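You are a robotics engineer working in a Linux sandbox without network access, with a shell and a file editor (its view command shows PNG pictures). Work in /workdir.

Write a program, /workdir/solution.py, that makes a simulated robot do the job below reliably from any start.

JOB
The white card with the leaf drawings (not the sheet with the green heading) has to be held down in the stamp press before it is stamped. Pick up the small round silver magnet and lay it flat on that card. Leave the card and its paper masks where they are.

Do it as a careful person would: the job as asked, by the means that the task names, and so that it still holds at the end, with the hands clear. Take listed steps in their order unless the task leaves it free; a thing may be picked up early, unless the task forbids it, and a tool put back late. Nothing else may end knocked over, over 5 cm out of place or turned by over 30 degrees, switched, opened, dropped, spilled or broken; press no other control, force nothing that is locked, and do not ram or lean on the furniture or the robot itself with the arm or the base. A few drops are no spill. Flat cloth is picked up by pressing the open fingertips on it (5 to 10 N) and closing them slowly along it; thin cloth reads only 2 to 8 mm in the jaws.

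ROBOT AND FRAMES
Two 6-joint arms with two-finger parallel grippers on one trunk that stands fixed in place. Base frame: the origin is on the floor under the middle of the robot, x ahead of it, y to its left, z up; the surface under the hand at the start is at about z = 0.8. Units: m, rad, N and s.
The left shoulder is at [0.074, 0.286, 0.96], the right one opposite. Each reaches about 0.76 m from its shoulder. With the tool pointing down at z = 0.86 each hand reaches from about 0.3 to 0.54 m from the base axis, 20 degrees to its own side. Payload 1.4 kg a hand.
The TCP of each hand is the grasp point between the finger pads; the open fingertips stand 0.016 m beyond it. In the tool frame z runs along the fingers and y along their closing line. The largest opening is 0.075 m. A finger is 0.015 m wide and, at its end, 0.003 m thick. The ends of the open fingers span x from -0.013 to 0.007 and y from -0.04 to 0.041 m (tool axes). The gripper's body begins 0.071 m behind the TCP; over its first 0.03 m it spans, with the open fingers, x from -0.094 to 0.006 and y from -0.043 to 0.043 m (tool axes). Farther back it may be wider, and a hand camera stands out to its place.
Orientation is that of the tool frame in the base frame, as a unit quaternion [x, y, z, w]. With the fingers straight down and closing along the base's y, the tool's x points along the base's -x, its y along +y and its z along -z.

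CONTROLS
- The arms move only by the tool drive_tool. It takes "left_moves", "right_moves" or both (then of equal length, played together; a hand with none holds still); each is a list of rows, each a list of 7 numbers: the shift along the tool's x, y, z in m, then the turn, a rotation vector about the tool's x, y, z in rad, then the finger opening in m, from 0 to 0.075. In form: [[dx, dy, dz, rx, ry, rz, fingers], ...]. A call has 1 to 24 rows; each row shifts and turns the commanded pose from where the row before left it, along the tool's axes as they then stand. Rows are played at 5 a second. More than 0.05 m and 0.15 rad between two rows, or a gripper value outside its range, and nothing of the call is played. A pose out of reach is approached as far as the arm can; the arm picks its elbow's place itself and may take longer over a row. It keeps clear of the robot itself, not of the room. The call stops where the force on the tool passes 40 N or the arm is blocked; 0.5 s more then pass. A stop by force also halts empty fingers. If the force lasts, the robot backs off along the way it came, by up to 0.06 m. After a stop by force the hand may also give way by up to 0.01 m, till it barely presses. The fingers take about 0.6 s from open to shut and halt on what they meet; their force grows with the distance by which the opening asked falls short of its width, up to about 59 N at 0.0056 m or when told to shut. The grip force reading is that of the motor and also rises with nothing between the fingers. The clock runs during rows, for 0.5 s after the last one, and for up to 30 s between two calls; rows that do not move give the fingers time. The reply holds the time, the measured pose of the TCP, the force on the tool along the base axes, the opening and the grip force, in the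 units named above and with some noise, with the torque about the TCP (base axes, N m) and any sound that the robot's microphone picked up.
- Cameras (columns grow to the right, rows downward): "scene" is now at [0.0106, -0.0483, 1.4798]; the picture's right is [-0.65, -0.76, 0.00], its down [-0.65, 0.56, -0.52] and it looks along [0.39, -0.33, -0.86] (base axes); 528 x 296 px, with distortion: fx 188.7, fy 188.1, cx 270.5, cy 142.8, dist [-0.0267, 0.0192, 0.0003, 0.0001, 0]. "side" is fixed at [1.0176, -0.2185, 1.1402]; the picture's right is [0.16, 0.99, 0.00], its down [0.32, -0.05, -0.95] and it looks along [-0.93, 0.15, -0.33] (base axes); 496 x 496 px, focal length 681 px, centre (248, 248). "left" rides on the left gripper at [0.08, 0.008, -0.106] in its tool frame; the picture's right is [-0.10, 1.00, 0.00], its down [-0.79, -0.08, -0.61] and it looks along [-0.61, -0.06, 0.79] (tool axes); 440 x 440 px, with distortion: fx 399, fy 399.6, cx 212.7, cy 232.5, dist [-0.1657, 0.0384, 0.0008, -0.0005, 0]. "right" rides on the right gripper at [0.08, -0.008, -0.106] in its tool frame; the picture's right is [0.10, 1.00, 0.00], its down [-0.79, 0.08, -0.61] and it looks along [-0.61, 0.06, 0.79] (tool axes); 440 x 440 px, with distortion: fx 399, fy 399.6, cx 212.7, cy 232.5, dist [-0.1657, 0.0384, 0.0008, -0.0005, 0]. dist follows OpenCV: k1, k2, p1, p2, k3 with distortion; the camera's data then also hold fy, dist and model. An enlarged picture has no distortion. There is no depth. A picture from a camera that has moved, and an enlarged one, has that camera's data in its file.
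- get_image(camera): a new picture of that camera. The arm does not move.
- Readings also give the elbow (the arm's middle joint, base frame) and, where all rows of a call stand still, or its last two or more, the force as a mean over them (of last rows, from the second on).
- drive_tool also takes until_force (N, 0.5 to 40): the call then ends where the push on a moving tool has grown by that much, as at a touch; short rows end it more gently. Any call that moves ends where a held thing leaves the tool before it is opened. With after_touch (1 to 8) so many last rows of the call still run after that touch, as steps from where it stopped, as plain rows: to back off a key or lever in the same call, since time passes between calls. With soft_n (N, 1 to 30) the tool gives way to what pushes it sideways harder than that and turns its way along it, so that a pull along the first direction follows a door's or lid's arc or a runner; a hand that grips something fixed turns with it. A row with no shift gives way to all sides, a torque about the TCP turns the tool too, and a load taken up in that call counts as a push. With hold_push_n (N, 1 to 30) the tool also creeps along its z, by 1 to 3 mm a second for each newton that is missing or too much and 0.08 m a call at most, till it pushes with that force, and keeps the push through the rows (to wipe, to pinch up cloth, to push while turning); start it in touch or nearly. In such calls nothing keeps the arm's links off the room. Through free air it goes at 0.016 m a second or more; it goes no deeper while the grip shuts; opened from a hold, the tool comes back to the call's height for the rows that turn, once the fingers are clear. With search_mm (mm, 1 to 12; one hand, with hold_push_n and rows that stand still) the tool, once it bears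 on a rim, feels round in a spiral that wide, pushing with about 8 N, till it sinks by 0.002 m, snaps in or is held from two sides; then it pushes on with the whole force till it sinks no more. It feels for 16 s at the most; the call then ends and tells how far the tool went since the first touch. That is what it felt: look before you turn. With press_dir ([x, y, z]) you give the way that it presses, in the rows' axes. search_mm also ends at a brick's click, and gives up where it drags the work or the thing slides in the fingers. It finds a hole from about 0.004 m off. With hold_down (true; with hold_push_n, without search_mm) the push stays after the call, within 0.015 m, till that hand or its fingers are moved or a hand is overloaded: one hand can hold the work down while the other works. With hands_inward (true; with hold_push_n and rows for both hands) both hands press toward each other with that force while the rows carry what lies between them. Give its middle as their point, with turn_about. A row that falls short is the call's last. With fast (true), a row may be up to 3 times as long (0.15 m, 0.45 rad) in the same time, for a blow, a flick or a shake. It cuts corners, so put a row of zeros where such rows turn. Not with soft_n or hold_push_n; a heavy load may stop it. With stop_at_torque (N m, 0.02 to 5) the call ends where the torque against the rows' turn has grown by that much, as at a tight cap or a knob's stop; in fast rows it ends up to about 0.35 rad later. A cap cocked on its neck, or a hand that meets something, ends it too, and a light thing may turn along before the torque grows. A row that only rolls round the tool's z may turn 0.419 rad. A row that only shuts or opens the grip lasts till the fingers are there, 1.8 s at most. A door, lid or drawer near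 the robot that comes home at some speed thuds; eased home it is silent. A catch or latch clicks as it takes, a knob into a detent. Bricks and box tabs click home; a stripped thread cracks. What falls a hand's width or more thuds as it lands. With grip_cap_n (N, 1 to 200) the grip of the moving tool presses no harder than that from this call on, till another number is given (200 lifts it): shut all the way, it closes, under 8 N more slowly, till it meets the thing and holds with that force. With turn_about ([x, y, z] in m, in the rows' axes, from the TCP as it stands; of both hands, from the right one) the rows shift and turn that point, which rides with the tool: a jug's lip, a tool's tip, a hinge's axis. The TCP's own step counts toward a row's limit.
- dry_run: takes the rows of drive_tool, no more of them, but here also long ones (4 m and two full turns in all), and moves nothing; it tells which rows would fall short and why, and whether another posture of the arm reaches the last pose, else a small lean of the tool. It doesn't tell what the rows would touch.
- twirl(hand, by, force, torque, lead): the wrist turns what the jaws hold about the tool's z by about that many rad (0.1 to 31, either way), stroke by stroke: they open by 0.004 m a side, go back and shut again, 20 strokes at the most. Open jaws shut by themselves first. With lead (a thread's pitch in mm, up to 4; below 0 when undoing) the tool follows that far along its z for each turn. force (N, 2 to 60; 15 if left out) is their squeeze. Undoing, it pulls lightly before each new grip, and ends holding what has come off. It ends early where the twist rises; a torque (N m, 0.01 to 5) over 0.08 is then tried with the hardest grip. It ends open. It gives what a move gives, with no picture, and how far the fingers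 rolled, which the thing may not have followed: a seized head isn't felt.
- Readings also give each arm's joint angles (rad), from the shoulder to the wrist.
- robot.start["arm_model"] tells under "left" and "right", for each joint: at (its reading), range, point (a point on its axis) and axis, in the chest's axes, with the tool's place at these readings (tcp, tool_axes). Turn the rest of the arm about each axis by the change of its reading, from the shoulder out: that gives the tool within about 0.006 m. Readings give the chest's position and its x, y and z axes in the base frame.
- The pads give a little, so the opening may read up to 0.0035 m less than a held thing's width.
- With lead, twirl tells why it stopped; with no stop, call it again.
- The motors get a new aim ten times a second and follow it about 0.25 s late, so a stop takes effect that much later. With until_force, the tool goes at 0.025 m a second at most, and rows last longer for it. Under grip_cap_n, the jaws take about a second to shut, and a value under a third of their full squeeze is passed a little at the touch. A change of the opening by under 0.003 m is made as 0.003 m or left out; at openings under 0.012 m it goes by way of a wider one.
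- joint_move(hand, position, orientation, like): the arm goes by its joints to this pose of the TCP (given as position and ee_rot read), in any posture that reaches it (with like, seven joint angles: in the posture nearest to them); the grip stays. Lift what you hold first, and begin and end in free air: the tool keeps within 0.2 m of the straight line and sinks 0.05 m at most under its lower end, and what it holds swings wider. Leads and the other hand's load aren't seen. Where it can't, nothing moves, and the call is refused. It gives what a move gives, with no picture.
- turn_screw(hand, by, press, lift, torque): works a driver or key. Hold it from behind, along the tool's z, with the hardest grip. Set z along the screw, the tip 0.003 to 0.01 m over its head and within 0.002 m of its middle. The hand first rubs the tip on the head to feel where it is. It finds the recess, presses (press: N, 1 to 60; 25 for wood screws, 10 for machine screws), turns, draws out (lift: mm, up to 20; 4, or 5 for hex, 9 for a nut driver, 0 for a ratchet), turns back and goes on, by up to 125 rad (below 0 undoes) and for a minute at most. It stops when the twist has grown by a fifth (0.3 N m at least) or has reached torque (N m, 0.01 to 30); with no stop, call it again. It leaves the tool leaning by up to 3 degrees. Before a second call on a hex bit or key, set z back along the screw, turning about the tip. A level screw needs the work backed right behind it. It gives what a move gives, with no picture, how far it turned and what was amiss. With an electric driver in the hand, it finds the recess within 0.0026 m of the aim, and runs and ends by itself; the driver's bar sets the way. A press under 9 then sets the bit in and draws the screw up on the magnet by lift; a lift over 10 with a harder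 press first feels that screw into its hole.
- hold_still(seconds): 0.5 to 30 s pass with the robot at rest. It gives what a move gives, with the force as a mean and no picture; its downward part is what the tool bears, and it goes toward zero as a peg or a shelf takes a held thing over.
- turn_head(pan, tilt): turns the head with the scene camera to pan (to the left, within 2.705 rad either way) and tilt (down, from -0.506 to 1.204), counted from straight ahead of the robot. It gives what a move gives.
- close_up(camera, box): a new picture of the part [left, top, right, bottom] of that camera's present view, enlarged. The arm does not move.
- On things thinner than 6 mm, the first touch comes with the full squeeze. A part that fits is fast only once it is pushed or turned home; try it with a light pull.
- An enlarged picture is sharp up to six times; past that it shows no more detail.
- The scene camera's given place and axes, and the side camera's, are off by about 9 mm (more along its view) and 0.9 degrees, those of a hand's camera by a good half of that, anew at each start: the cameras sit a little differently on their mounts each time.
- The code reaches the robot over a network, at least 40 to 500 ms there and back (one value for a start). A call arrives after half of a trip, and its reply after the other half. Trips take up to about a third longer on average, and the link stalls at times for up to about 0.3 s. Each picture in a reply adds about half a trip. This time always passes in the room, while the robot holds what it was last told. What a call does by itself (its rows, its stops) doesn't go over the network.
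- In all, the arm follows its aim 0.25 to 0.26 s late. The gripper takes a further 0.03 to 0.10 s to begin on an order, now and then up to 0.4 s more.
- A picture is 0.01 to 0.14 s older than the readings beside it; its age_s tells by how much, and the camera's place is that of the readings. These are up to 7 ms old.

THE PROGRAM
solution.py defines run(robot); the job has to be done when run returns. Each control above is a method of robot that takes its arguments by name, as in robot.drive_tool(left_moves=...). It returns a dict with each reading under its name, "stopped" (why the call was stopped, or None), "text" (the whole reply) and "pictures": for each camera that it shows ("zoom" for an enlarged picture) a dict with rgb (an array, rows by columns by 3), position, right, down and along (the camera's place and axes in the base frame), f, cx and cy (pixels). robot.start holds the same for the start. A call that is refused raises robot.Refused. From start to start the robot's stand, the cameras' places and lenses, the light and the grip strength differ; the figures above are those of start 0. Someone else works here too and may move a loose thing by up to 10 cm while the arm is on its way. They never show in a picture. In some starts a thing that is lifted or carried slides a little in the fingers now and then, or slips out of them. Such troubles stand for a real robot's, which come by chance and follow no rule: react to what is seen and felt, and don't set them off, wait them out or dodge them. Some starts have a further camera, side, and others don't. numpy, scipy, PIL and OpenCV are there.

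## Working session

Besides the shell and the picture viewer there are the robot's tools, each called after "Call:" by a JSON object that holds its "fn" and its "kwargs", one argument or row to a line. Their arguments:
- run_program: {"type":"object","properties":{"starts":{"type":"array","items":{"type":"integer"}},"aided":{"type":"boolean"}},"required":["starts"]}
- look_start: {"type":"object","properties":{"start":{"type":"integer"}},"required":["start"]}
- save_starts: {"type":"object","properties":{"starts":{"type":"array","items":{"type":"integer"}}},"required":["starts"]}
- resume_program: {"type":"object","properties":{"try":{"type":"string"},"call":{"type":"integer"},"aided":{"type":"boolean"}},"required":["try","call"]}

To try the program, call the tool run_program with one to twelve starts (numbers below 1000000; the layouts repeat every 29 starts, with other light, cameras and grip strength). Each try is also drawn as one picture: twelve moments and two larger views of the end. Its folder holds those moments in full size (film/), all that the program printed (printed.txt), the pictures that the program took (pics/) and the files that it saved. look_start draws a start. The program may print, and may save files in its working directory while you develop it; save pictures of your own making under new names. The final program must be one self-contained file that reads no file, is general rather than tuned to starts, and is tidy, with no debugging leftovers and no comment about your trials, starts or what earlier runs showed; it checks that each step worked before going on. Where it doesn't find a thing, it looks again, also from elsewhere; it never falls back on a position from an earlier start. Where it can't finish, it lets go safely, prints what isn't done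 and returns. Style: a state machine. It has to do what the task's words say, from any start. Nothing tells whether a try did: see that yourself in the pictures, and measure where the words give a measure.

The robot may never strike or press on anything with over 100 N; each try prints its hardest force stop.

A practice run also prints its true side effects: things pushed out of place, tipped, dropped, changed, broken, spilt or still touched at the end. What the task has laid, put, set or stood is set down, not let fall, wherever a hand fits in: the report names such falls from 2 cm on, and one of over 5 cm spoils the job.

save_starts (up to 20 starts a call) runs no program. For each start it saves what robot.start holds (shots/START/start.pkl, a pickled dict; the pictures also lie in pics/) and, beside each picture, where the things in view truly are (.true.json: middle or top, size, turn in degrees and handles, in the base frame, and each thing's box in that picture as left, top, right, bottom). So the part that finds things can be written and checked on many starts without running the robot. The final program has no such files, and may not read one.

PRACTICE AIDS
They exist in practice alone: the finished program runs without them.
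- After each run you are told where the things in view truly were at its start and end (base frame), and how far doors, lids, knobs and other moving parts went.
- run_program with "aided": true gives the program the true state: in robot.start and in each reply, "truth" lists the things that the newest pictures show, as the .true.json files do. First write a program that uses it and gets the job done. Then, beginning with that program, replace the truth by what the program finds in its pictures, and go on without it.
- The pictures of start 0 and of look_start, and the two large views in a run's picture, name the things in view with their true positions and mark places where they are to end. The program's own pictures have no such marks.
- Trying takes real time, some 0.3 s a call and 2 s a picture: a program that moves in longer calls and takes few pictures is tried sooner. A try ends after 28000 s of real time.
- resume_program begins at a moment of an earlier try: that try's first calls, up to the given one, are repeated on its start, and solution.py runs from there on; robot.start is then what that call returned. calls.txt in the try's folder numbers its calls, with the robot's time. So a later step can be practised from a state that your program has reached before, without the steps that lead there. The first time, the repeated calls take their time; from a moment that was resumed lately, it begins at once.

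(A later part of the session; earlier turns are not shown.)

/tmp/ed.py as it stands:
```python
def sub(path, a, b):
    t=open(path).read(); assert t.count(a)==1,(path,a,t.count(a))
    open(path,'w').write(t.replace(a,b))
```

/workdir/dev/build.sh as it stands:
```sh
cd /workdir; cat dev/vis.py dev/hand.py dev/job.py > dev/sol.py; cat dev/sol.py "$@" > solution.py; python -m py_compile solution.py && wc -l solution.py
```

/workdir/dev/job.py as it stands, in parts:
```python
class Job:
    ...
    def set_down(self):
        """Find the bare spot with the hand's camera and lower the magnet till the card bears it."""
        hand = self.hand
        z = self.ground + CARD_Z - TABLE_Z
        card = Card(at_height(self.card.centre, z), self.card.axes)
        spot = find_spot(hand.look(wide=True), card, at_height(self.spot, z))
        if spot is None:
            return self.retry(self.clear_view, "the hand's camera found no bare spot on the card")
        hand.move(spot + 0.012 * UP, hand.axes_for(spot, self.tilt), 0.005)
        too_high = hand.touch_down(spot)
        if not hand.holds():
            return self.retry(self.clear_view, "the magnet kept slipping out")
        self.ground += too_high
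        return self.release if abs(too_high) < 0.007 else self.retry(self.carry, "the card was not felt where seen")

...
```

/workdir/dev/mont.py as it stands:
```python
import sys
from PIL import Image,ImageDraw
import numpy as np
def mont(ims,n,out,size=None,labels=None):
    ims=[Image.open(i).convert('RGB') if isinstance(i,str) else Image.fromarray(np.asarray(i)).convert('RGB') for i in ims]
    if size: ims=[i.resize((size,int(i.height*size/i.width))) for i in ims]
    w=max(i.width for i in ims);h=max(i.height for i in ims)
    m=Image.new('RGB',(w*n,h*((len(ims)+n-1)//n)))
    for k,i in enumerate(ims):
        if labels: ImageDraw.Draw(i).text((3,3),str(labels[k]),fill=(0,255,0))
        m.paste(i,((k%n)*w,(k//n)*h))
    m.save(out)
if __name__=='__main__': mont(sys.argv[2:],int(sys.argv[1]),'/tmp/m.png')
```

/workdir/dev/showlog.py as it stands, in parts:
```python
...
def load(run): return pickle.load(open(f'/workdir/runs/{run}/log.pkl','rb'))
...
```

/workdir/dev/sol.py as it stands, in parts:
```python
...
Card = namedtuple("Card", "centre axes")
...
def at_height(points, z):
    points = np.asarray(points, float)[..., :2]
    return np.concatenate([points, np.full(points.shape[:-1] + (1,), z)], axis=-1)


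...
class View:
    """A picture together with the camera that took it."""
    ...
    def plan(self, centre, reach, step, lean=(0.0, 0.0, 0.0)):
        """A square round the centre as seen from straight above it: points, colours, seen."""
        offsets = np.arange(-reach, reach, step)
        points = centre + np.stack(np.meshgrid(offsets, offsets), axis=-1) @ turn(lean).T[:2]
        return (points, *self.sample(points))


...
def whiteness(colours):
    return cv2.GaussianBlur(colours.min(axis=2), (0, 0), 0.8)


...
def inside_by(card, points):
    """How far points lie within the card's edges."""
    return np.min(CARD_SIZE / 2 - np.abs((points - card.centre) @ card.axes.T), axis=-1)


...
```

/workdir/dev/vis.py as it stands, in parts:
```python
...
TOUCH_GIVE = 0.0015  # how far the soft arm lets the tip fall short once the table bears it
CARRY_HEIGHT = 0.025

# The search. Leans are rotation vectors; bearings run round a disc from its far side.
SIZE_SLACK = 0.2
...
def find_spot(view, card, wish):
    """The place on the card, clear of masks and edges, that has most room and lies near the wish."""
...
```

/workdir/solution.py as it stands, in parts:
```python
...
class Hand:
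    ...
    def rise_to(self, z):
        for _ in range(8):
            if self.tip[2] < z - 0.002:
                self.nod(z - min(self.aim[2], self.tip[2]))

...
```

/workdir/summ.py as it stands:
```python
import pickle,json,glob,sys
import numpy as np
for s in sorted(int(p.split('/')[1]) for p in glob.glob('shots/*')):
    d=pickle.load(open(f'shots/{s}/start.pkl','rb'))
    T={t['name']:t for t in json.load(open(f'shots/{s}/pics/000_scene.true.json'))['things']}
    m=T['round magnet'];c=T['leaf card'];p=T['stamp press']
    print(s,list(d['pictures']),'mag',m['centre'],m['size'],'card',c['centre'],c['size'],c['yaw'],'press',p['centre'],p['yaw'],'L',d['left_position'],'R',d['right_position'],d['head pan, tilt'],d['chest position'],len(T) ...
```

```bash
cd /workdir && ls | head -50 && cat dev/dbg.py && cat dev/exp12.py && cat dev/mkset.py dev/ls.py dev/sh.py dev/summ.py
```

```text
__pycache__
dev
keep24
pics
runs
shots
solution.py
start0
summ.py


# ---- development wrapper ----
import pickle,time,traceback
np.set_printoptions(precision=4,suppress=True,linewidth=160)
CALL_LIMIT=500
OUT=open('out.txt','w')
def pr(*a): print(*a,file=OUT,flush=True)
class Rec:
    def __init__(s,robot):
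        s.n=0;s._r=robot;s.start=robot.start;s.Refused=robot.Refused;s.log=[('start',{},robot.start)]
    def __getattr__(s,n):
        f=getattr(s._r,n)
        def g(**k):
            s.n+=1
            if s.n>CALL_LIMIT: raise SystemExit('call limit')
            r=f(**k);s.log.append((n,k,r))
            if r.get('stopped') or 'sound' in r['text'] or 'heard' in r['text']: pr('   !!',len(s.log)-1,r.get('stopped'),[l for l in r['text'].split('\n') if 'sound' in l or 'heard' in l])
            if n in('close_up','get_image'):
                tr=[t for t in r.get('truth',[]) if t['name']=='round magnet']
                pr('   pic',len(s.log)-1,k['camera'],(tr[0]['centre'],tr[0]['tilt']) if tr else '')
            return r
        return g
    def save(s):
        pickle.dump(s.log,open('log.pkl','wb'))
def mm(v): return None if v is None else (np.asarray(v)*1000).round(1).tolist()
def _wrap_state(name):
    f=getattr(Job,name)
    def g(self,*a,**k):
        h=self.hand
        pr('STATE',name,'call',len(self.robot.log),h.side,'tip',mm(h.tip),'aimz',mm(h.aim[2]),'gap',mm(h.gap),'tilt',None if self.tilt is None else round(np.degrees(self.tilt)))
        try: return f(self,*a,**k)
        except Exception as e:
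            pr('   EXC',repr(e));raise
    setattr(Job,name,g)
for _n,_f in list(vars(Job).items()):
    if callable(_f) and not _n.startswith('_') and _f.__code__.co_argcount==1: _wrap_state(_n)
def _wrap(name,show,cls=None):
    f=getattr(cls,name) if cls else globals()[name]
    def g(*a,**k):
        r=f(*a,**k);s=show(r,*a,**k)
        if s is not None: pr('   ',name,s)
        return r
    if cls: setattr(cls,name,g)
    else: globals()[name]=g
_wrap('likeness',lambda r,v,d:'%.2f r %.2f lean %s at %s'%(r,d.radius*1000,np.degrees(d.lean[:2]).round(0),mm(d.centre)) if r>.5 else None)
_wrap('retry',lambda r,j,s,t:'RETRY '+t,Job)
_wrap('edge_facing',lambda r,*a:str(r))
import sys
_wrap('inside_by',lambda r,*a:None if np.ndim(r) or sys._getframe(2).f_code.co_name=='looks_solid' else str(mm(r)))
_wrap('touch_down',lambda r,h,t:'%s gap %s'%(mm(r),mm(h.gap)),Hand)
_wrap('measure_magnet',lambda r,*a,**k:str(mm(r)))
_wrap('find_magnet',lambda r,*a,**k:str(mm(r)))
_wrap('find_spot',lambda r,*a,**k:str(mm(r)))
_wrap('find_tip',lambda r,*a,**k:str(mm(r)))
_wrap('find_card',lambda r,*a,**k:str(r and mm(r.centre)))
_wrap('find_lean',lambda r,*a,**k:str(None if r is None else np.degrees(Rotation.from_matrix(r).as_rotvec()).round(2)))
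_wrap('swing',lambda r,h,pivot,axis,way,d,*a,**k:'%s %.1f -> %s lag %.1f f %.1f'%('z' if way[2]>.5 else 'side' if axis[2]>.5 else 'out',d*1000,mm(h.tip),(h.tip[2]-h.aim[2])*1000,h.support),Hand)
_wrap('look',lambda r,h,*a,**k:'tip %s'%mm(h.tip),Hand)
_wrap('set_jaws',lambda r,h,*a,**k:'gap %s tip %s'%(mm(h.gap),mm(h.tip)),Hand)
_run=run
def run(robot):
    robot=Rec(robot)
    try: _run(robot)
    except Exception: pr(traceback.format_exc());raise
    finally: robot.save()
# rarely used paths
_init=Job.__init__;_set=Job.set_down;_n=[0]
def layout(job):
    return {-.065:0,-.165:1,-.015:2}[round([t for t in job.robot.start['truth'] if t['name']=='leaf card'][0]['centre'][1],3)]
def init(job,robot):
    _init(job,robot);job.stance=[1,1,2][layout(job)]
Job.__init__=init
def set_down(job):
    _n[0]+=1
    if _n[0]==1: pr('NOTE fresh start while holding');return job.retry(job.clear_view,'test')
    if _n[0]==2: pr('NOTE wrong ground');job.ground+=[.012,-.012,.012][layout(job)]
    return _set(job)
Job.set_down=set_down
import sys,glob,re,pickle,json,os
sys.path.insert(0,'/workdir/dev')
import numpy as np
from PIL import Image
from sol import *
from showlog import load
out=[]
for d in sorted(glob.glob('/workdir/runs/0*')):
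    run=d.split('/')[-1]
    if int(run[:3])<7 or not os.path.exists(d+'/log.pkl') or not os.path.exists(d+'/out.txt'): continue
    log=load(run);tips={};lean={'left':np.eye(3),'right':np.eye(3)};state=None
    for l in open(d+'/out.txt'):
        w=l.split()
        if not w: continue
        if w[0]=='STATE': state=w[1]
        elif w[0]=='pic':
            i,cam=int(w[1]),w[2];rest=l.split(cam)[1].strip();truth=eval(rest) if rest else None
            if i>=len(log): break
            if cam=='scene': out.append(dict(run=run,i=i,cam=cam,state=state,pic=log[i][2]['pictures']['zoom'],truth=truth))
        elif w[0]=='find_tip' and w[1]!='None': tips[cam]=np.array(eval(l.split('find_tip')[1]))/1000
        elif w[0]=='find_lean' and w[1]!='None': lean[cam]=turn(np.radians([float(x) for x in l.split('[')[1].split(']')[0].split()]))
        elif w[0]=='look':
            tip=np.array(eval(l.split('tip')[1]))/1000
            p=dict(log[i][2]['pictures']['zoom']);v=View(p);ax=lean[cam]@v.axes
            p.update(right=ax[:,0],down=ax[:,1],along=ax[:,2],position=tip-ax@tips[cam])
            gap=[e[2][cam+'_finger_gap'] for e in log[:i] if cam+'_finger_gap' in e[2]][-1]
            out.append(dict(run=run,i=i,cam=cam,state=state,pic=p,truth=truth,tip=tip,gap=gap,wide=v.focal<700))
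pickle.dump(out,open('/workdir/dev/set.pkl','wb'));print(len(out),sum(o['cam']!='scene' for o in out))
import pickle,sys
S=pickle.load(open('dev/set.pkl','rb'))
for r in sys.argv[1:]:
    print(r,' '.join('%d:%s%s'%(k,o['cam'][0],o['state'][:3]) for k,o in enumerate(S) if o['run']==r and o['cam']!='scene'),'last',max(k for k,o in enumerate(S) if o['run']==r))
import sys,pickle;sys.path.insert(0,'/workdir/dev')
from mont import mont
S=pickle.load(open('dev/set.pkl','rb'));ks=eval(sys.argv[1])
mont([S[k]['pic']['rgb'] for k in ks],int(sys.argv[2]),'/tmp/m.png',size=int(sys.argv[3]),labels=ks)
import sys,glob,re
for d in sorted(glob.glob(f'/workdir/runs/{sys.argv[1]}_*'),key=lambda s:int(s.split('start')[1])):
    t=open(d+'/out.txt').read();o=[]
    for l in t.split('\n'):
        w=l.split()
        if not w: continue
        if w[0]=='STATE' and w[1] not in('seek_card','seek_magnet','choose_hand'): o.append(w[1][:5]+(':'+w[4][0] if w[1]=='approach' else ''))
        elif 'RETRY' in l and 'did not stay' not in l: o.append('<'+l.split('RETRY ')[1][-22:]+'>')
        elif w[0]=='!!': o.append('!!'+' '.join(w[2:])[:50])
        elif w[0]=='touch_down': o.append('td%s/%s'%(w[1],w[3]))
        elif w[0]=='inside_by' and float(w[1])>-55: o.append('in'+w[1])
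        elif w[0]=='NOTE': o.append('\n    '+l.strip())
    print(d.split('/')[-1],' '.join(o[1:]),'|',re.findall(r'pic \d+ \w+ (\(.*)',t)[-1:])
```

```bash
cd /workdir && timeout 400 python dev/mkset.py && python dev/ls.py $(ls runs | grep ^021) && python dev/summ.py 021 && for r in runs/021_*; do echo $r; grep -E "STATE set_down|find_spot|NOTE" $r/out.txt; done
```

```text
2047 983
021_start25 1993:lapp 1994:ldes 1995:lstr 2000:lapp 2001:ldes 2002:lstr 2003:lset 2004:lset last 2006
021_start29 2013:rapp 2014:rdes 2015:rstr 2022:rapp 2023:rdes 2024:rstr 2025:rset 2026:rset last 2028
021_start30 2033:lapp 2034:ldes 2035:lstr 2040:lapp 2041:ldes 2042:lstr 2043:lset 2044:lset last 2046
021_start25 appro:l desce strad td-1.9/34.0 grasp carry 
    NOTE fresh start while holding <test> clear put_b td-0.4/17.3 clear appro:l desce strad td-2.3/35.2 grasp carry 
    NOTE wrong ground set_d td-11.3/17.3 <as not felt where seen> carry in22.6 set_d td-0.1/17.3 relea clear in18.2 | ['([0.47, -0.03, 0.81], 1)']
021_start29 appro:r desce strad td-1.9/34.0 grasp carry 
    NOTE fresh start while holding <test> clear put_b td0.1/17.3 clear appro:r desce strad td-1.6/35.3 grasp carry 
    NOTE wrong ground set_d td8.9/17.3 <as not felt where seen> carry in4.2 set_d td-0.0/17.3 relea clear in17.5 | ['([0.405, -0.13, 0.81], 1)']
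021_start30 appro:l desce strad td-2.0/34.0 grasp carry 
    NOTE fresh start while holding <test> clear put_b td-0.1/17.3 clear appro:l desce strad td-2.0/34.6 grasp carry 
    NOTE wrong ground set_d td-13.3/17.3 <as not felt where seen> carry in24.7 set_d td0.7/17.3 relea clear in28.1 | ['([0.392, -0.033, 0.809], 1)']
runs/021_start25
    find_spot [423.7, -43.0, 809.0]
NOTE fresh start while holding
    find_spot [423.4, -43.3, 809.0]
NOTE wrong ground
STATE set_down call 92 left tip [410.9, -37.6, 838.2] aimz 836.0 gap 17.3 tilt 27
    find_spot [376.9, -83.2, 831.0]
STATE set_down call 115 left tip [409.1, -39.9, 830.7] aimz 836.8 gap 17.3 tilt 27
    find_spot [468.9, -44.2, 819.8]
    find_spot [422.6, -43.0, 809.0]
runs/021_start29
    find_spot [424.9, -133.5, 809.0]
NOTE fresh start while holding
    find_spot [424.9, -133.5, 809.0]
NOTE wrong ground
STATE set_down call 101 right tip [415.0, -136.1, 820.0] aimz 824.2 gap 17.3 tilt 27
    find_spot [415.7, -126.5, 795.2]
STATE set_down call 114 right tip [415.4, -136.4, 817.8] aimz 821.1 gap 17.3 tilt 27
    find_spot [408.7, -133.5, 804.1]
    find_spot [406.9, -197.5, 809.0]
runs/021_start30
    find_spot [435.1, 5.5, 809.0]
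NOTE fresh start while holding
    find_spot [434.1, 6.0, 809.0]
NOTE wrong ground
STATE set_down call 96 left tip [412.2, 16.1, 834.6] aimz 832.0 gap 17.3 tilt 25
    find_spot [378.6, -28.4, 827.0]
STATE set_down call 117 left tip [410.6, 12.5, 826.0] aimz 830.6 gap 17.3 tilt 25
    find_spot [390.6, -41.4, 813.6]
    find_spot [439.1, 2.6, 809.0]
```

```bash
cd /workdir && python dev/sh.py "[2003,2004,2025,2026,2043,2044]" 3 440
```

```text
(no output)
```

View /tmp/m.png

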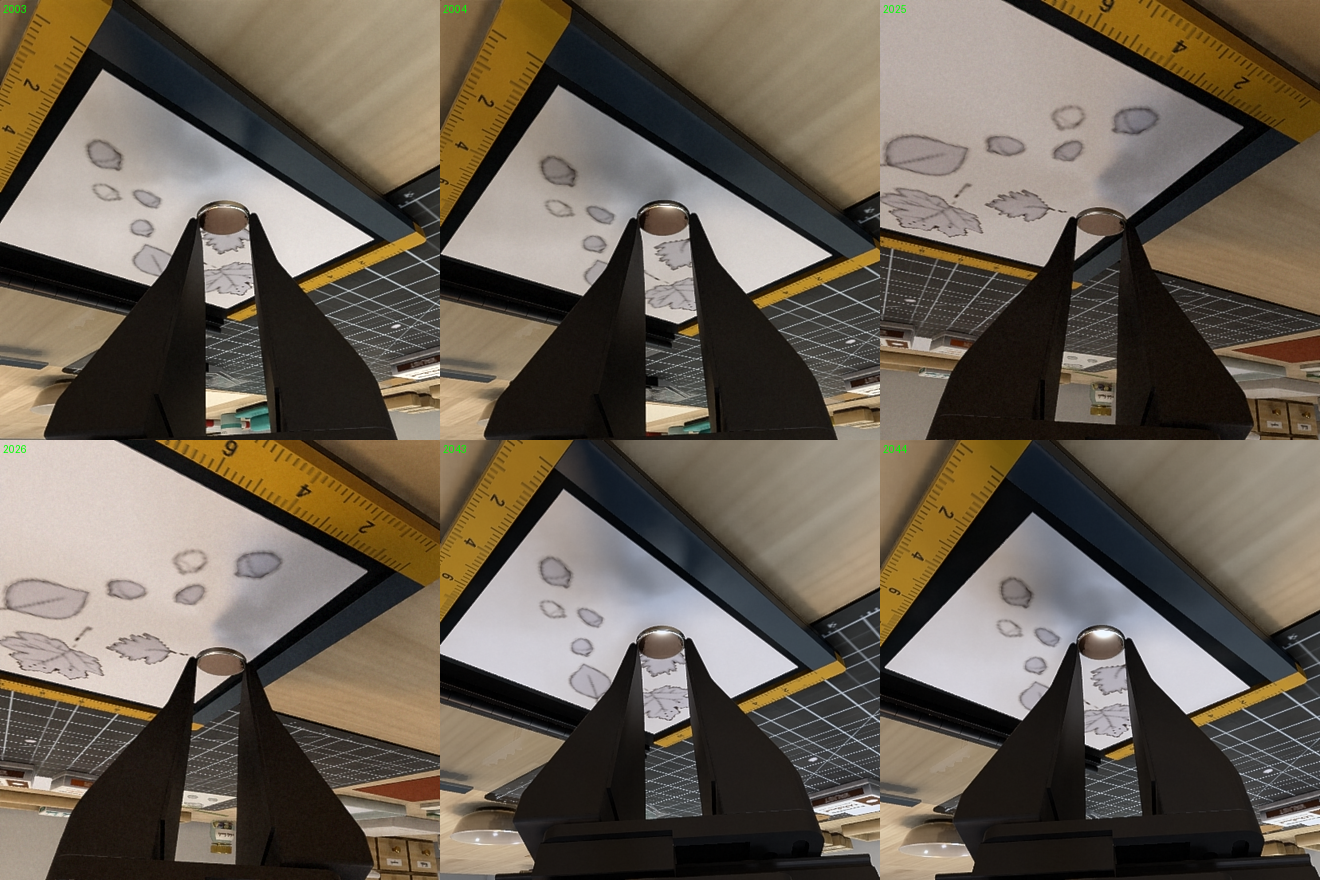

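```bash
cd /workdir && cat dev/mont.py && cat > dev/spots.py <<'EOF'
import sys,pickle;sys.path.insert(0,'/workdir/dev')
from sol import *
from mont import mont
S=pickle.load(open('dev/set.pkl','rb'))
ks=eval(sys.argv[1]) if len(sys.argv)>1 else [k for k,o in enumerate(S) if o['state']=='set_down' and int(o['run'][:3])>=19]
ims=[]
for k in ks:
    o=S[k];v=View(o['pic'])
    h=o['truth'][0][2]-0.0012-0.8085 if o['truth'] else 0.02
    z=o['tip'][2]-h
    c=at_height(o['tip']+[0.03,-0.03,0],z)
    points,colours,seen=v.plan(c,0.11,0.001)
    white=whiteness(colours);card=Card(c,np.eye(3)[:2]);expected=(inside_by(card,points)>0)&seen
    paper = seen & (white > 0.5 * np.percentile(white[expected], 85))
    ink = white < 0.93 * cv2.morphologyEx(white, cv2.MORPH_CLOSE, np.ones((7, 7), np.uint8))
    im=np.uint8(colours*seen[...,None]).copy()
    im[~paper,0]=255;im[ink&paper,2]=255;im[ink&paper,0]=0
    t=((o['tip']-points[0,0])[:2]*1000).astype(int);cv2.circle(im,tuple(int(a) for a in t),2,(0,255,0),-1)
    ims.append(im);print(k,o['run'],round(h*1000))
mont(ims,6,'/tmp/m.png',size=220,labels=ks)
EOF
timeout 200 python dev/spots.py | tr '\n' ';'
```

```text
import sys
from PIL import Image,ImageDraw
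import numpy as np
def mont(ims,n,out,size=None,labels=None):
    ims=[Image.open(i).convert('RGB') if isinstance(i,str) else Image.fromarray(np.asarray(i)).convert('RGB') for i in ims]
    if size: ims=[i.resize((size,int(i.height*size/i.width))) for i in ims]
    w=max(i.width for i in ims);h=max(i.height for i in ims)
    m=Image.new('RGB',(w*n,h*((len(ims)+n-1)//n)))
    for k,i in enumerate(ims):
        if labels: ImageDraw.Draw(i).text((3,3),str(labels[k]),fill=(0,255,0))
        m.paste(i,((k%n)*w,(k//n)*h))
    m.save(out)
if __name__=='__main__': mont(sys.argv[2:],int(sys.argv[1]),'/tmp/m.png')
1806 019_start21 33;1851 019_start24 28;1890 019_start34 33;1938 019_start35 26;1977 020_start29 16;2003 021_start25 18;2004 021_start25 10;2025 021_start29 15;2026 021_start29 13;2043 021_start30 20;2044 021_start30 11;
```

View /tmp/m.png

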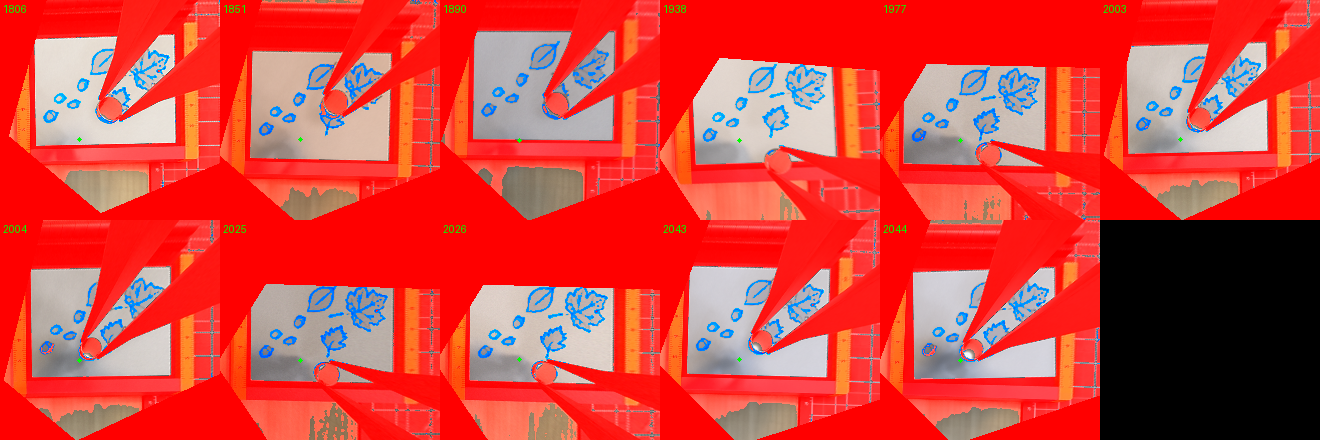

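```bash
cd /workdir && python - <<'EOF'
import sys
sys.path.insert(0,'/tmp')
from ed import sub
sub('dev/job.py','''        card = Card(at_height(self.card.centre, z), self.card.axes)
        spot = find_spot(''','''        card = Card(at_height(self.card.centre, z), self.card.axes)
        hand.rise_to(z + LOOK_HEIGHT)
        spot = find_spot(''')
sub('dev/vis.py','''CARRY_HEIGHT = 0.025
''','''CARRY_HEIGHT = 0.025
LOOK_HEIGHT = 0.022  # from lower down, the held magnet hides the place beneath it
''')
EOF
bash dev/build.sh && awk 'length>120' solution.py | wc -l
```

```text
748 solution.py
0
```

Call:
{"fn": "run_program", "kwargs": {
  "starts": [36,37,38,39,40,41]
}}

```text
start 36: the program ran to its end; ended at 81 s after 57 calls; force stops 0; side effects: none; picture: runs/022_start36/film.png
truly, at the start (base frame, m): round magnet middle [0.55, 0.1, 0.803], turned -90.0 degrees; leaf card middle [0.43, -0.015, 0.809], turned -90.0 degrees; clear press lid middle [0.43, -0.182, 0.811], turned to 180.6 degrees (shut 0.0, open 180.0); beech leaf mask middle [0.429, -0.044, 0.809], turned -90.0 degrees; round acorn mask middle [0.409, -0.021, 0.808], turned -90.0 degrees; big acorn mask middle [0.376, 0.009, 0.808], turned -90.0 degrees; slim acorn mask middle [0.399, -0.002, 0.808], turned -90.0 degrees; stamp press middle [0.43, -0.022, 0.808], turned -90.0 degrees; birch leaf mask middle [0.443, -0.005, 0.809], turned -90.0 degrees; maple leaf mask middle [0.474, -0.035, 0.809], turned -90.0 degrees; bent tweezers middle [0.577, -0.217, 0.81], turned 7.0 degrees; tweezers leg middle [0.573, -0.211, 0.807], turned to -0.0 degrees (shut 0.0, open 4.0); scrap dish middle [0.525, -0.365, 0.815], turned -90.0 degrees; woodgrain stamp middle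 [0.62, -0.268, 0.804], turned -87.0 degrees; rust card base middle [0.565, 0.375, 0.8], turned -93.0 degrees
truly, at the end (base frame, m): round magnet middle [0.401, 0.022, 0.809], turned -108.0 degrees; leaf card middle [0.43, -0.015, 0.809], turned -90.0 degrees; scrap dish middle [0.525, -0.365, 0.815], turned -90.0 degrees; clear press lid middle [0.43, -0.182, 0.811], turned to 180.6 degrees (shut 0.0, open 180.0); rust card base middle [0.565, 0.375, 0.8], turned -93.0 degrees; bone folder middle [0.576, 0.462, 0.803], turned -2.0 degrees; scoring board middle [0.58, 0.555, 0.805], turned -90.0 degrees; bent tweezers middle [0.577, -0.217, 0.81], turned 7.0 degrees; tweezers leg middle [0.573, -0.211, 0.807], turned to -0.0 degrees (shut 0.0, open 4.0); white card offcut middle [0.525, 0.675, 0.8], turned -111.0 degrees; woodgrain stamp middle [0.62, -0.268, 0.804], turned -87.0 degrees; beech leaf mask middle [0.429, -0.044, 0.809], turned -90.0 degrees; round acorn mask middle [0.408, -0.021, 0.808], turned -90.0 degrees; big acorn mask middle [0.376, 0.009, 0.808], turned -90.0 degrees; maple leaf mask middle [0.474, -0.035, 0.809], turned -90.0 degrees; stamp press middle [0.43, -0.022, 0.808], turned -90.0 degrees
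truly, parts that move: clear press lid turns from 0 (shut) to 180 (open) degrees: 180.6 at the start, 180.6 to 180.6 on the way, 180.6 at the end; tweezers leg turns from 0 (shut) to 4 (open) degrees: -0 at the start, -0 to -0 on the way, -0 at the end
Done: the magnet lies flat on the leaf card.

start 37: the program ran to its end; ended at 91 s after 60 calls; force stops 0; side effects: none; picture: runs/022_start37/film.png
truly, at the start (base frame, m): round magnet middle [0.55, 0.05, 0.803], turned -90.0 degrees; leaf card middle [0.43, -0.065, 0.809], turned -90.0 degrees; big acorn mask middle [0.376, -0.041, 0.808], turned -90.0 degrees; slim acorn mask middle [0.399, -0.052, 0.808], turned -90.0 degrees; round acorn mask middle [0.409, -0.071, 0.808], turned -90.0 degrees; beech leaf mask middle [0.429, -0.094, 0.809], turned -90.0 degrees; stamp press middle [0.43, -0.072, 0.808], turned -90.0 degrees; birch leaf mask middle [0.443, -0.055, 0.809], turned -90.0 degrees; maple leaf mask middle [0.474, -0.086, 0.809], turned -90.0 degrees; clear press lid middle [0.43, -0.232, 0.811], turned to 180.6 degrees (shut 0.0, open 180.0); rust card base middle [0.565, 0.325, 0.8], turned -93.0 degrees; bent tweezers middle [0.577, -0.267, 0.81], turned 7.0 degrees; bone folder middle [0.576, 0.412, 0.803], turned -2.0 degrees
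truly, at the end (base frame, m): round magnet middle [0.407, -0.026, 0.81], turned -106.0 degrees; leaf card middle [0.432, -0.067, 0.809], turned -90.0 degrees; clear press lid middle [0.431, -0.233, 0.811], turned to 180.6 degrees (shut 0.0, open 180.0); scrap dish middle [0.525, -0.415, 0.815], turned -90.0 degrees; rust card base middle [0.565, 0.325, 0.8], turned -93.0 degrees; bone folder middle [0.576, 0.412, 0.803], turned -2.0 degrees; scoring board middle [0.58, 0.505, 0.805], turned -90.0 degrees; white card offcut middle [0.525, 0.625, 0.8], turned -111.0 degrees; bent tweezers middle [0.577, -0.267, 0.81], turned 7.0 degrees; tweezers leg middle [0.573, -0.261, 0.807], turned to -0.0 degrees (shut 0.0, open 4.0); woodgrain stamp middle [0.62, -0.318, 0.804], turned -87.0 degrees; beech leaf mask middle [0.431, -0.096, 0.809], turned -90.0 degrees; brown card offcut middle [0.55, 0.665, 0.8], turned -76.0 degrees; round acorn mask middle [0.41, -0.073, 0.808], turned -90.0 degrees; stamp press middle [0.431, -0.074, 0.808], turned -90.0 degrees; maple leaf mask middle [0.475, -0.087, 0.809], turned -90.0 degrees
truly, parts that move: clear press lid turns from 0 (shut) to 180 (open) degrees: 180.6 at the start, 180.6 to 180.6 on the way, 180.6 at the end; tweezers leg turns from 0 (shut) to 4 (open) degrees: -0 at the start, -0 to -0 on the way, -0 at the end
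Done: the magnet lies flat on the leaf card.

start 38: the program ran to its end; ended at 115 s after 61 calls; force stops 0; side effects: none; picture: runs/022_start38/film.png
truly, at the start (base frame, m): round magnet middle [0.55, 0.1, 0.803], turned -90.0 degrees; leaf card middle [0.43, -0.015, 0.809], turned -90.0 degrees; clear press lid middle [0.43, -0.182, 0.811], turned to 180.6 degrees (shut 0.0, open 180.0); round acorn mask middle [0.409, -0.021, 0.808], turned -90.0 degrees; beech leaf mask middle [0.429, -0.044, 0.809], turned -90.0 degrees; big acorn mask middle [0.376, 0.009, 0.808], turned -90.0 degrees; slim acorn mask middle [0.399, -0.002, 0.808], turned -90.0 degrees; stamp press middle [0.43, -0.022, 0.808], turned -90.0 degrees; birch leaf mask middle [0.443, -0.005, 0.809], turned -90.0 degrees; maple leaf mask middle [0.474, -0.036, 0.809], turned -90.0 degrees; bent tweezers middle [0.577, -0.217, 0.81], turned 7.0 degrees; tweezers leg middle [0.573, -0.211, 0.807], turned to -0.0 degrees (shut 0.0, open 4.0); scrap dish middle [0.525, -0.365, 0.815], turned -90.0 degrees; woodgrain stamp middle [0.62, -0.268, 0.804], turned -87.0 degrees; rust card base middle [0.565, 0.375, 0.8], turned -93.0 degrees
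truly, at the end (base frame, m): round magnet middle [0.411, 0.02, 0.81], turned -104.0 degrees; leaf card middle [0.431, -0.014, 0.809], turned -90.0 degrees; scrap dish middle [0.525, -0.365, 0.815], turned -90.0 degrees; clear press lid middle [0.43, -0.181, 0.811], turned to 180.6 degrees (shut 0.0, open 180.0); rust card base middle [0.565, 0.375, 0.8], turned -93.0 degrees; bone folder middle [0.576, 0.462, 0.803], turned -2.0 degrees; scoring board middle [0.58, 0.555, 0.805], turned -90.0 degrees; bent tweezers middle [0.577, -0.218, 0.81], turned 6.0 degrees; white card offcut middle [0.525, 0.675, 0.8], turned -111.0 degrees; tweezers leg middle [0.573, -0.212, 0.807], turned to -0.0 degrees (shut 0.0, open 4.0); woodgrain stamp middle [0.62, -0.268, 0.804], turned -87.0 degrees; brown card offcut middle [0.55, 0.715, 0.8], turned -76.0 degrees; beech leaf mask middle [0.43, -0.043, 0.809], turned -90.0 degrees; big acorn mask middle [0.377, 0.011, 0.808], turned -90.0 degrees; round acorn mask middle [0.409, -0.02, 0.808], turned -90.0 degrees; maple leaf mask middle [0.475, -0.035, 0.809], turned -90.0 degrees
truly, parts that move: clear press lid turns from 0 (shut) to 180 (open) degrees: 180.6 at the start, 180.6 to 180.6 on the way, 180.6 at the end; tweezers leg turns from 0 (shut) to 4 (open) degrees: -0 at the start, -0 to -0 on the way, -0 at the end
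Done: the magnet lies flat on the leaf card.

start 39: the program ran to its end; ended at 81 s after 56 calls; force stops 0; side effects: none; picture: runs/022_start39/film.png
truly, at the start (base frame, m): round magnet middle [0.55, 0.05, 0.803], turned -90.0 degrees; leaf card middle [0.43, -0.065, 0.809], turned -90.0 degrees; big acorn mask middle [0.376, -0.041, 0.808], turned -90.0 degrees; round acorn mask middle [0.409, -0.071, 0.808], turned -90.0 degrees; slim acorn mask middle [0.399, -0.052, 0.808], turned -90.0 degrees; beech leaf mask middle [0.429, -0.094, 0.809], turned -90.0 degrees; stamp press middle [0.43, -0.072, 0.808], turned -90.0 degrees; birch leaf mask middle [0.443, -0.055, 0.809], turned -90.0 degrees; maple leaf mask middle [0.474, -0.085, 0.809], turned -90.0 degrees; clear press lid middle [0.43, -0.232, 0.811], turned to 180.6 degrees (shut 0.0, open 180.0); rust card base middle [0.565, 0.325, 0.8], turned -93.0 degrees; scrap dish middle [0.525, -0.415, 0.815], turned -90.0 degrees; woodgrain stamp middle [0.62, -0.318, 0.804], turned -87.0 degrees; black craft mat middle [0.714, -0.063, 0.801], turned -90.0 degrees; bone folder middle [0.576, 0.412, 0.803], turned -2.0 degrees
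truly, at the end (base frame, m): round magnet middle [0.41, -0.03, 0.81], turned -106.0 degrees; leaf card middle [0.431, -0.066, 0.809], turned -90.0 degrees; clear press lid middle [0.43, -0.233, 0.811], turned to 180.6 degrees (shut 0.0, open 180.0); scrap dish middle [0.525, -0.415, 0.815], turned -90.0 degrees; rust card base middle [0.565, 0.325, 0.8], turned -93.0 degrees; bone folder middle [0.576, 0.412, 0.803], turned -2.0 degrees; scoring board middle [0.58, 0.505, 0.805], turned -90.0 degrees; white card offcut middle [0.525, 0.625, 0.8], turned -111.0 degrees; bent tweezers middle [0.577, -0.267, 0.81], turned 7.0 degrees; tweezers leg middle [0.573, -0.261, 0.807], turned to -0.0 degrees (shut 0.0, open 4.0); woodgrain stamp middle [0.62, -0.318, 0.804], turned -87.0 degrees; beech leaf mask middle [0.43, -0.095, 0.809], turned -90.0 degrees; brown card offcut middle [0.55, 0.665, 0.8], turned -76.0 degrees; round acorn mask middle [0.41, -0.072, 0.808], turned -90.0 degrees; stamp press middle [0.431, -0.073, 0.808], turned -90.0 degrees; maple leaf mask middle [0.475, -0.087, 0.809], turned -90.0 degrees
truly, parts that move: clear press lid turns from 0 (shut) to 180 (open) degrees: 180.6 at the start, 180.6 to 180.6 on the way, 180.6 at the end; tweezers leg turns from 0 (shut) to 4 (open) degrees: -0 at the start, -0 to -0 on the way, -0 at the end
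Done: the magnet lies flat on the leaf card.

start 40: the program ran to its end; ended at 87 s after 59 calls; force stops 0; side effects: none; picture: runs/022_start40/film.png
truly, at the start (base frame, m): round magnet middle [0.55, 0.1, 0.803], turned -90.0 degrees; leaf card middle [0.43, -0.015, 0.809], turned -90.0 degrees; big acorn mask middle [0.376, 0.009, 0.808], turned -90.0 degrees; slim acorn mask middle [0.399, -0.002, 0.808], turned -90.0 degrees; round acorn mask middle [0.409, -0.021, 0.808], turned -90.0 degrees; birch leaf mask middle [0.443, -0.005, 0.809], turned -90.0 degrees; stamp press middle [0.43, -0.022, 0.808], turned -90.0 degrees; clear press lid middle [0.43, -0.182, 0.811], turned to 180.6 degrees (shut 0.0, open 180.0); beech leaf mask middle [0.429, -0.044, 0.809], turned -90.0 degrees; maple leaf mask middle [0.474, -0.035, 0.809], turned -90.0 degrees; bent tweezers middle [0.577, -0.217, 0.81], turned 7.0 degrees; rust card base middle [0.565, 0.375, 0.8], turned -93.0 degrees; tweezers leg middle [0.573, -0.211, 0.807], turned to -0.0 degrees (shut 0.0, open 4.0); scrap dish middle [0.525, -0.365, 0.815], turned -90.0 degrees; small acorn mask middle [0.662, -0.032, 0.802], turned -115.0 degrees
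truly, at the end (base frame, m): round magnet middle [0.413, 0.02, 0.81], turned -106.0 degrees; leaf card middle [0.43, -0.016, 0.809], turned -90.0 degrees; scrap dish middle [0.525, -0.365, 0.815], turned -90.0 degrees; clear press lid middle [0.43, -0.182, 0.811], turned to 180.6 degrees (shut 0.0, open 180.0); rust card base middle [0.565, 0.375, 0.8], turned -93.0 degrees; bone folder middle [0.576, 0.462, 0.803], turned -2.0 degrees; scoring board middle [0.58, 0.555, 0.805], turned -90.0 degrees; bent tweezers middle [0.577, -0.217, 0.81], turned 7.0 degrees; white card offcut middle [0.525, 0.675, 0.8], turned -111.0 degrees; tweezers leg middle [0.573, -0.211, 0.807], turned to -0.0 degrees (shut 0.0, open 4.0); woodgrain stamp middle [0.62, -0.268, 0.804], turned -87.0 degrees; brown card offcut middle [0.55, 0.715, 0.8], turned -76.0 degrees; beech leaf mask middle [0.429, -0.045, 0.809], turned -90.0 degrees; round acorn mask middle [0.408, -0.022, 0.808], turned -90.0 degrees; maple leaf mask middle [0.474, -0.036, 0.809], turned -90.0 degrees; stamp press middle [0.429, -0.023, 0.808], turned -90.0 degrees
truly, parts that move: clear press lid turns from 0 (shut) to 180 (open) degrees: 180.6 at the start, 180.6 to 180.6 on the way, 180.6 at the end; tweezers leg turns from 0 (shut) to 4 (open) degrees: -0 at the start, -0 to -0 on the way, -0 at the end
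Done: the magnet lies flat on the leaf card.

start 41: the program ran to its end; ended at 87 s after 55 calls; force stops 0; side effects: none; picture: runs/022_start41/film.png
truly, at the start (base frame, m): round magnet middle [0.55, 0.05, 0.803], turned -90.0 degrees; leaf card middle [0.43, -0.065, 0.809], turned -90.0 degrees; clear press lid middle [0.43, -0.232, 0.811], turned to 180.6 degrees (shut 0.0, open 180.0); beech leaf mask middle [0.429, -0.094, 0.809], turned -90.0 degrees; round acorn mask middle [0.409, -0.071, 0.808], turned -90.0 degrees; slim acorn mask middle [0.399, -0.052, 0.808], turned -90.0 degrees; big acorn mask middle [0.376, -0.041, 0.808], turned -90.0 degrees; stamp press middle [0.43, -0.072, 0.808], turned -90.0 degrees; maple leaf mask middle [0.474, -0.086, 0.809], turned -90.0 degrees; birch leaf mask middle [0.443, -0.055, 0.809], turned -90.0 degrees; bent tweezers middle [0.577, -0.267, 0.81], turned 7.0 degrees; tweezers leg middle [0.573, -0.261, 0.807], turned to -0.0 degrees (shut 0.0, open 4.0); scrap dish middle [0.525, -0.415, 0.815], turned -90.0 degrees; woodgrain stamp middle [0.62, -0.318, 0.804], turned -87.0 degrees; rust card base middle [0.565, 0.325, 0.8], turned -93.0 degrees; black craft mat middle [0.713, -0.063, 0.801], turned -90.0 degrees
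truly, at the end (base frame, m): round magnet middle [0.413, -0.029, 0.81], turned -107.0 degrees; leaf card middle [0.43, -0.066, 0.809], turned -90.0 degrees; clear press lid middle [0.43, -0.232, 0.811], turned to 180.6 degrees (shut 0.0, open 180.0); scrap dish middle [0.525, -0.415, 0.815], turned -90.0 degrees; rust card base middle [0.565, 0.325, 0.8], turned -93.0 degrees; bone folder middle [0.576, 0.412, 0.803], turned -2.0 degrees; scoring board middle [0.58, 0.505, 0.805], turned -90.0 degrees; white card offcut middle [0.525, 0.625, 0.8], turned -111.0 degrees; bent tweezers middle [0.577, -0.267, 0.81], turned 7.0 degrees; tweezers leg middle [0.573, -0.261, 0.807], turned to -0.0 degrees (shut 0.0, open 4.0); woodgrain stamp middle [0.62, -0.318, 0.804], turned -87.0 degrees; beech leaf mask middle [0.429, -0.095, 0.809], turned -90.0 degrees; brown card offcut middle [0.55, 0.665, 0.8], turned -76.0 degrees; round acorn mask middle [0.408, -0.072, 0.808], turned -90.0 degrees; stamp press middle [0.43, -0.073, 0.808], turned -90.0 degrees; maple leaf mask middle [0.474, -0.087, 0.809], turned -90.0 degrees
truly, parts that move: clear press lid turns from 0 (shut) to 180 (open) degrees: 180.6 at the start, 180.6 to 180.6 on the way, 180.6 at the end; tweezers leg turns from 0 (shut) to 4 (open) degrees: -0 at the start, -0 to -0 on the way, -0 at the end
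Done: the magnet lies flat on the leaf card.
```

View /workdir/runs/022_start37/film.png

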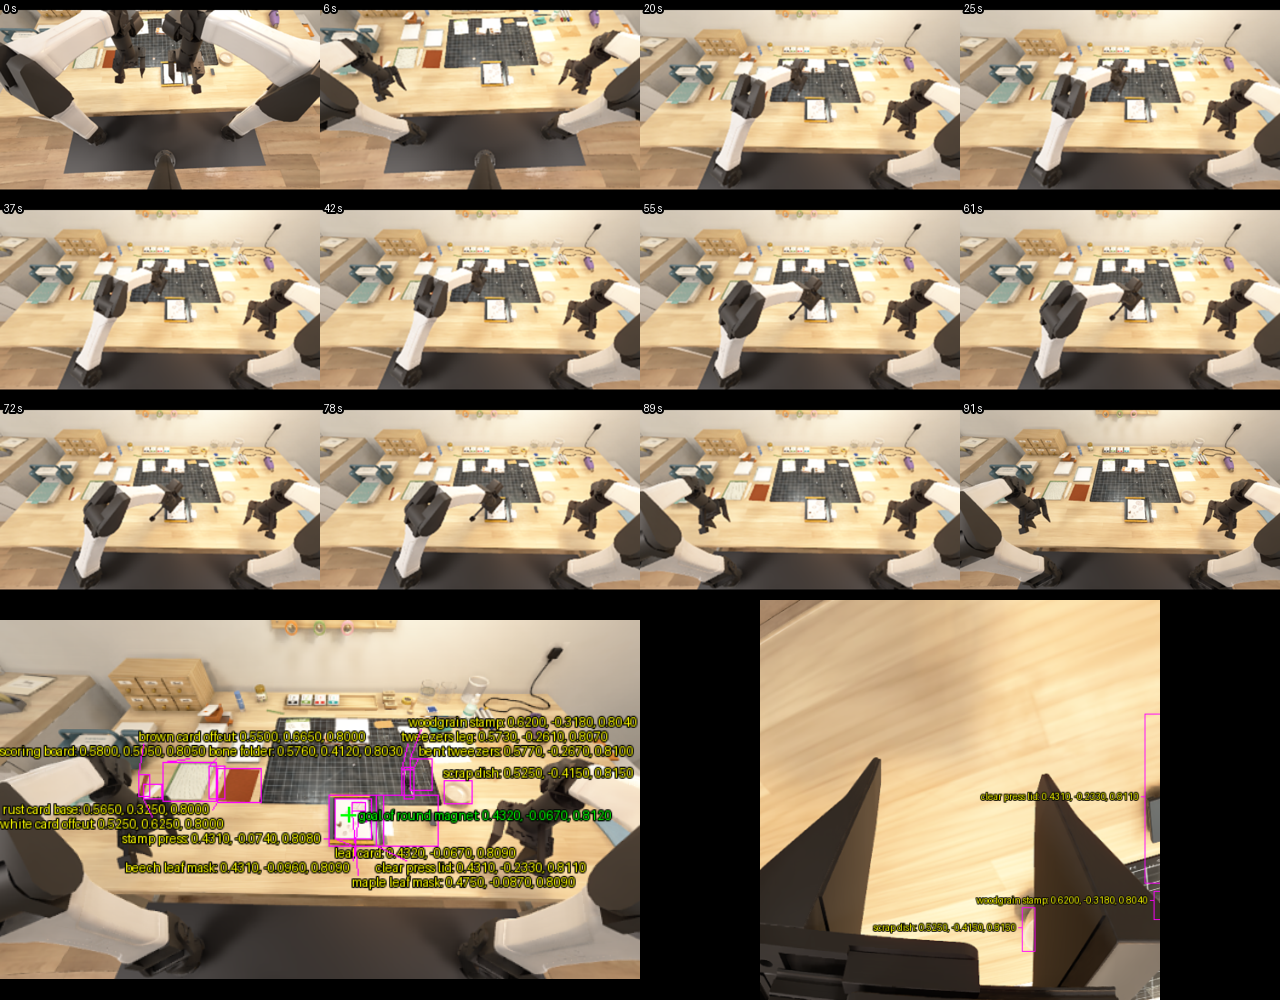

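```bash
cd /workdir && cp solution.py dev/final_v1.py && mkdir -p dev/old3 && cp dev/vis.py dev/hand.py dev/job.py dev/old3/ && ls runs/022_start37 runs/022_start37/pics runs/022_start37/film && cat runs/022_start38/calls.txt | cut -c1-150 | head -70
```

```text
runs/022_start37:
calls.txt
film
film.png
pics
printed.txt
solution.py

runs/022_start37/film:
00_0s.png
01_6s.png
02_20s.png
03_25s.png
04_37s.png
05_42s.png
06_55s.png
07_61s.png
08_72s.png
09_78s.png
10_89s.png
11_91s.png

runs/022_start37/pics:
000_left.json
000_left.png
000_right.json
000_right.png
000_scene.json
000_scene.png
000_side.json
000_side.png
005_zoom.json
005_zoom.png
006_zoom.json
006_zoom.png
007_zoom.json
007_zoom.png
008_zoom.json
008_zoom.png
009_zoom.json
009_zoom.png
012_zoom.json
012_zoom.png
014_zoom.json
014_zoom.png
034_zoom.json
034_zoom.png
045_zoom.json
045_zoom.png
074_zoom.json
074_zoom.png
075_zoom.json
075_zoom.png
1 2.6 s drive_tool
2 5.6 s drive_tool
3 7.4 s turn_head
4 8.0 s close_up
5 8.9 s close_up
6 9.9 s close_up
7 10.8 s close_up
8 11.7 s close_up
9 16.2 s drive_tool
10 16.7 s close_up
11 20.5 s drive_tool
12 21.0 s close_up
13 22.9 s drive_tool
14 24.9 s drive_tool
15 26.5 s drive_tool
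16 28.3 s drive_tool
17 29.9 s drive_tool
18 31.7 s drive_tool
19 33.6 s drive_tool
20 35.4 s drive_tool
21 37.2 s drive_tool
22 39.0 s drive_tool
23 40.9 s drive_tool
24 42.7 s drive_tool
25 44.5 s drive_tool
26 45.0 s close_up
27 48.1 s drive_tool
28 50.0 s drive_tool
29 53.0 s drive_tool
30 55.0 s drive_tool
31 56.5 s drive_tool
32 61.0 s drive_tool
33 64.0 s drive_tool
34 65.8 s drive_tool
35 66.3 s close_up
36 68.6 s drive_tool
37 70.3 s drive_tool
38 71.9 s drive_tool
39 73.7 s drive_tool
40 75.5 s drive_tool
41 77.1 s drive_tool
42 78.7 s drive_tool
43 80.4 s drive_tool
44 82.0 s drive_tool
45 83.8 s drive_tool
46 85.4 s drive_tool
47 87.1 s drive_tool
48 88.9 s drive_tool
49 90.7 s drive_tool
50 92.5 s drive_tool
51 94.3 s drive_tool
52 96.1 s drive_tool
53 98.5 s drive_tool
54 101.2 s drive_tool
55 103.0 s drive_tool
56 105.6 s drive_tool
57 109.6 s drive_tool
58 111.3 s drive_tool
59 112.8 s turn_head
60 113.3 s close_up
61 114.2 s close_up
```

```bash
cd /workdir && cat > dev/ends.py <<'EOF'
import sys,glob;sys.path.insert(0,'/workdir/dev')
from mont import mont
from PIL import Image
ds=sorted(glob.glob(f'/workdir/runs/{sys.argv[1]}_*'),key=lambda s:int(s.split('start')[1]))
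ims=[]
for d in ds:
    im=Image.open(sorted(glob.glob(d+'/pics/*_zoom.png'))[-1]);w,h=im.size
    ims.append(im.crop((w//2-h//2-20,0,w//2+h//2+20,h)))
mont(ims,4 if len(ims)>6 else 3,'/tmp/m.png',size=340 if len(ims)>6 else 420,labels=[d.split('_')[-1] for d in ds])
EOF
python dev/ends.py 022
```

```text
(no output)
```

View /tmp/m.png

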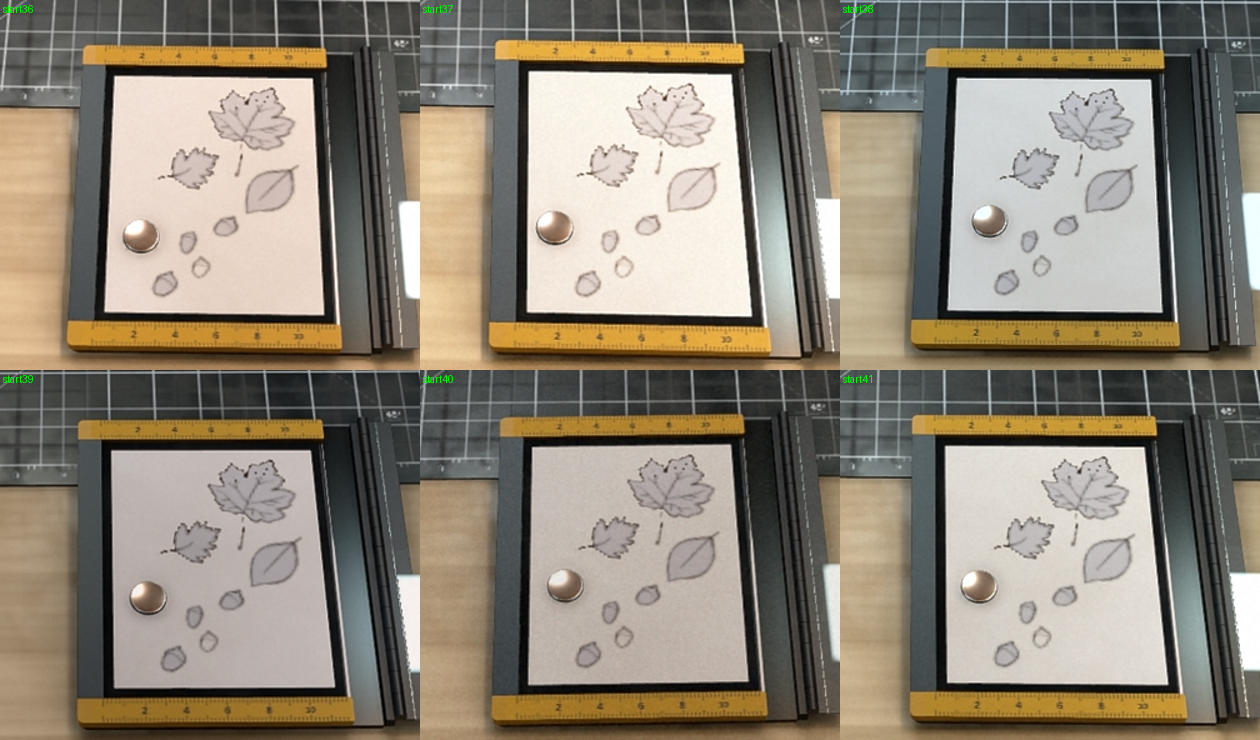

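```bash
cd /workdir && bash dev/build.sh dev/dbg.py
```

```text
814 solution.py
```

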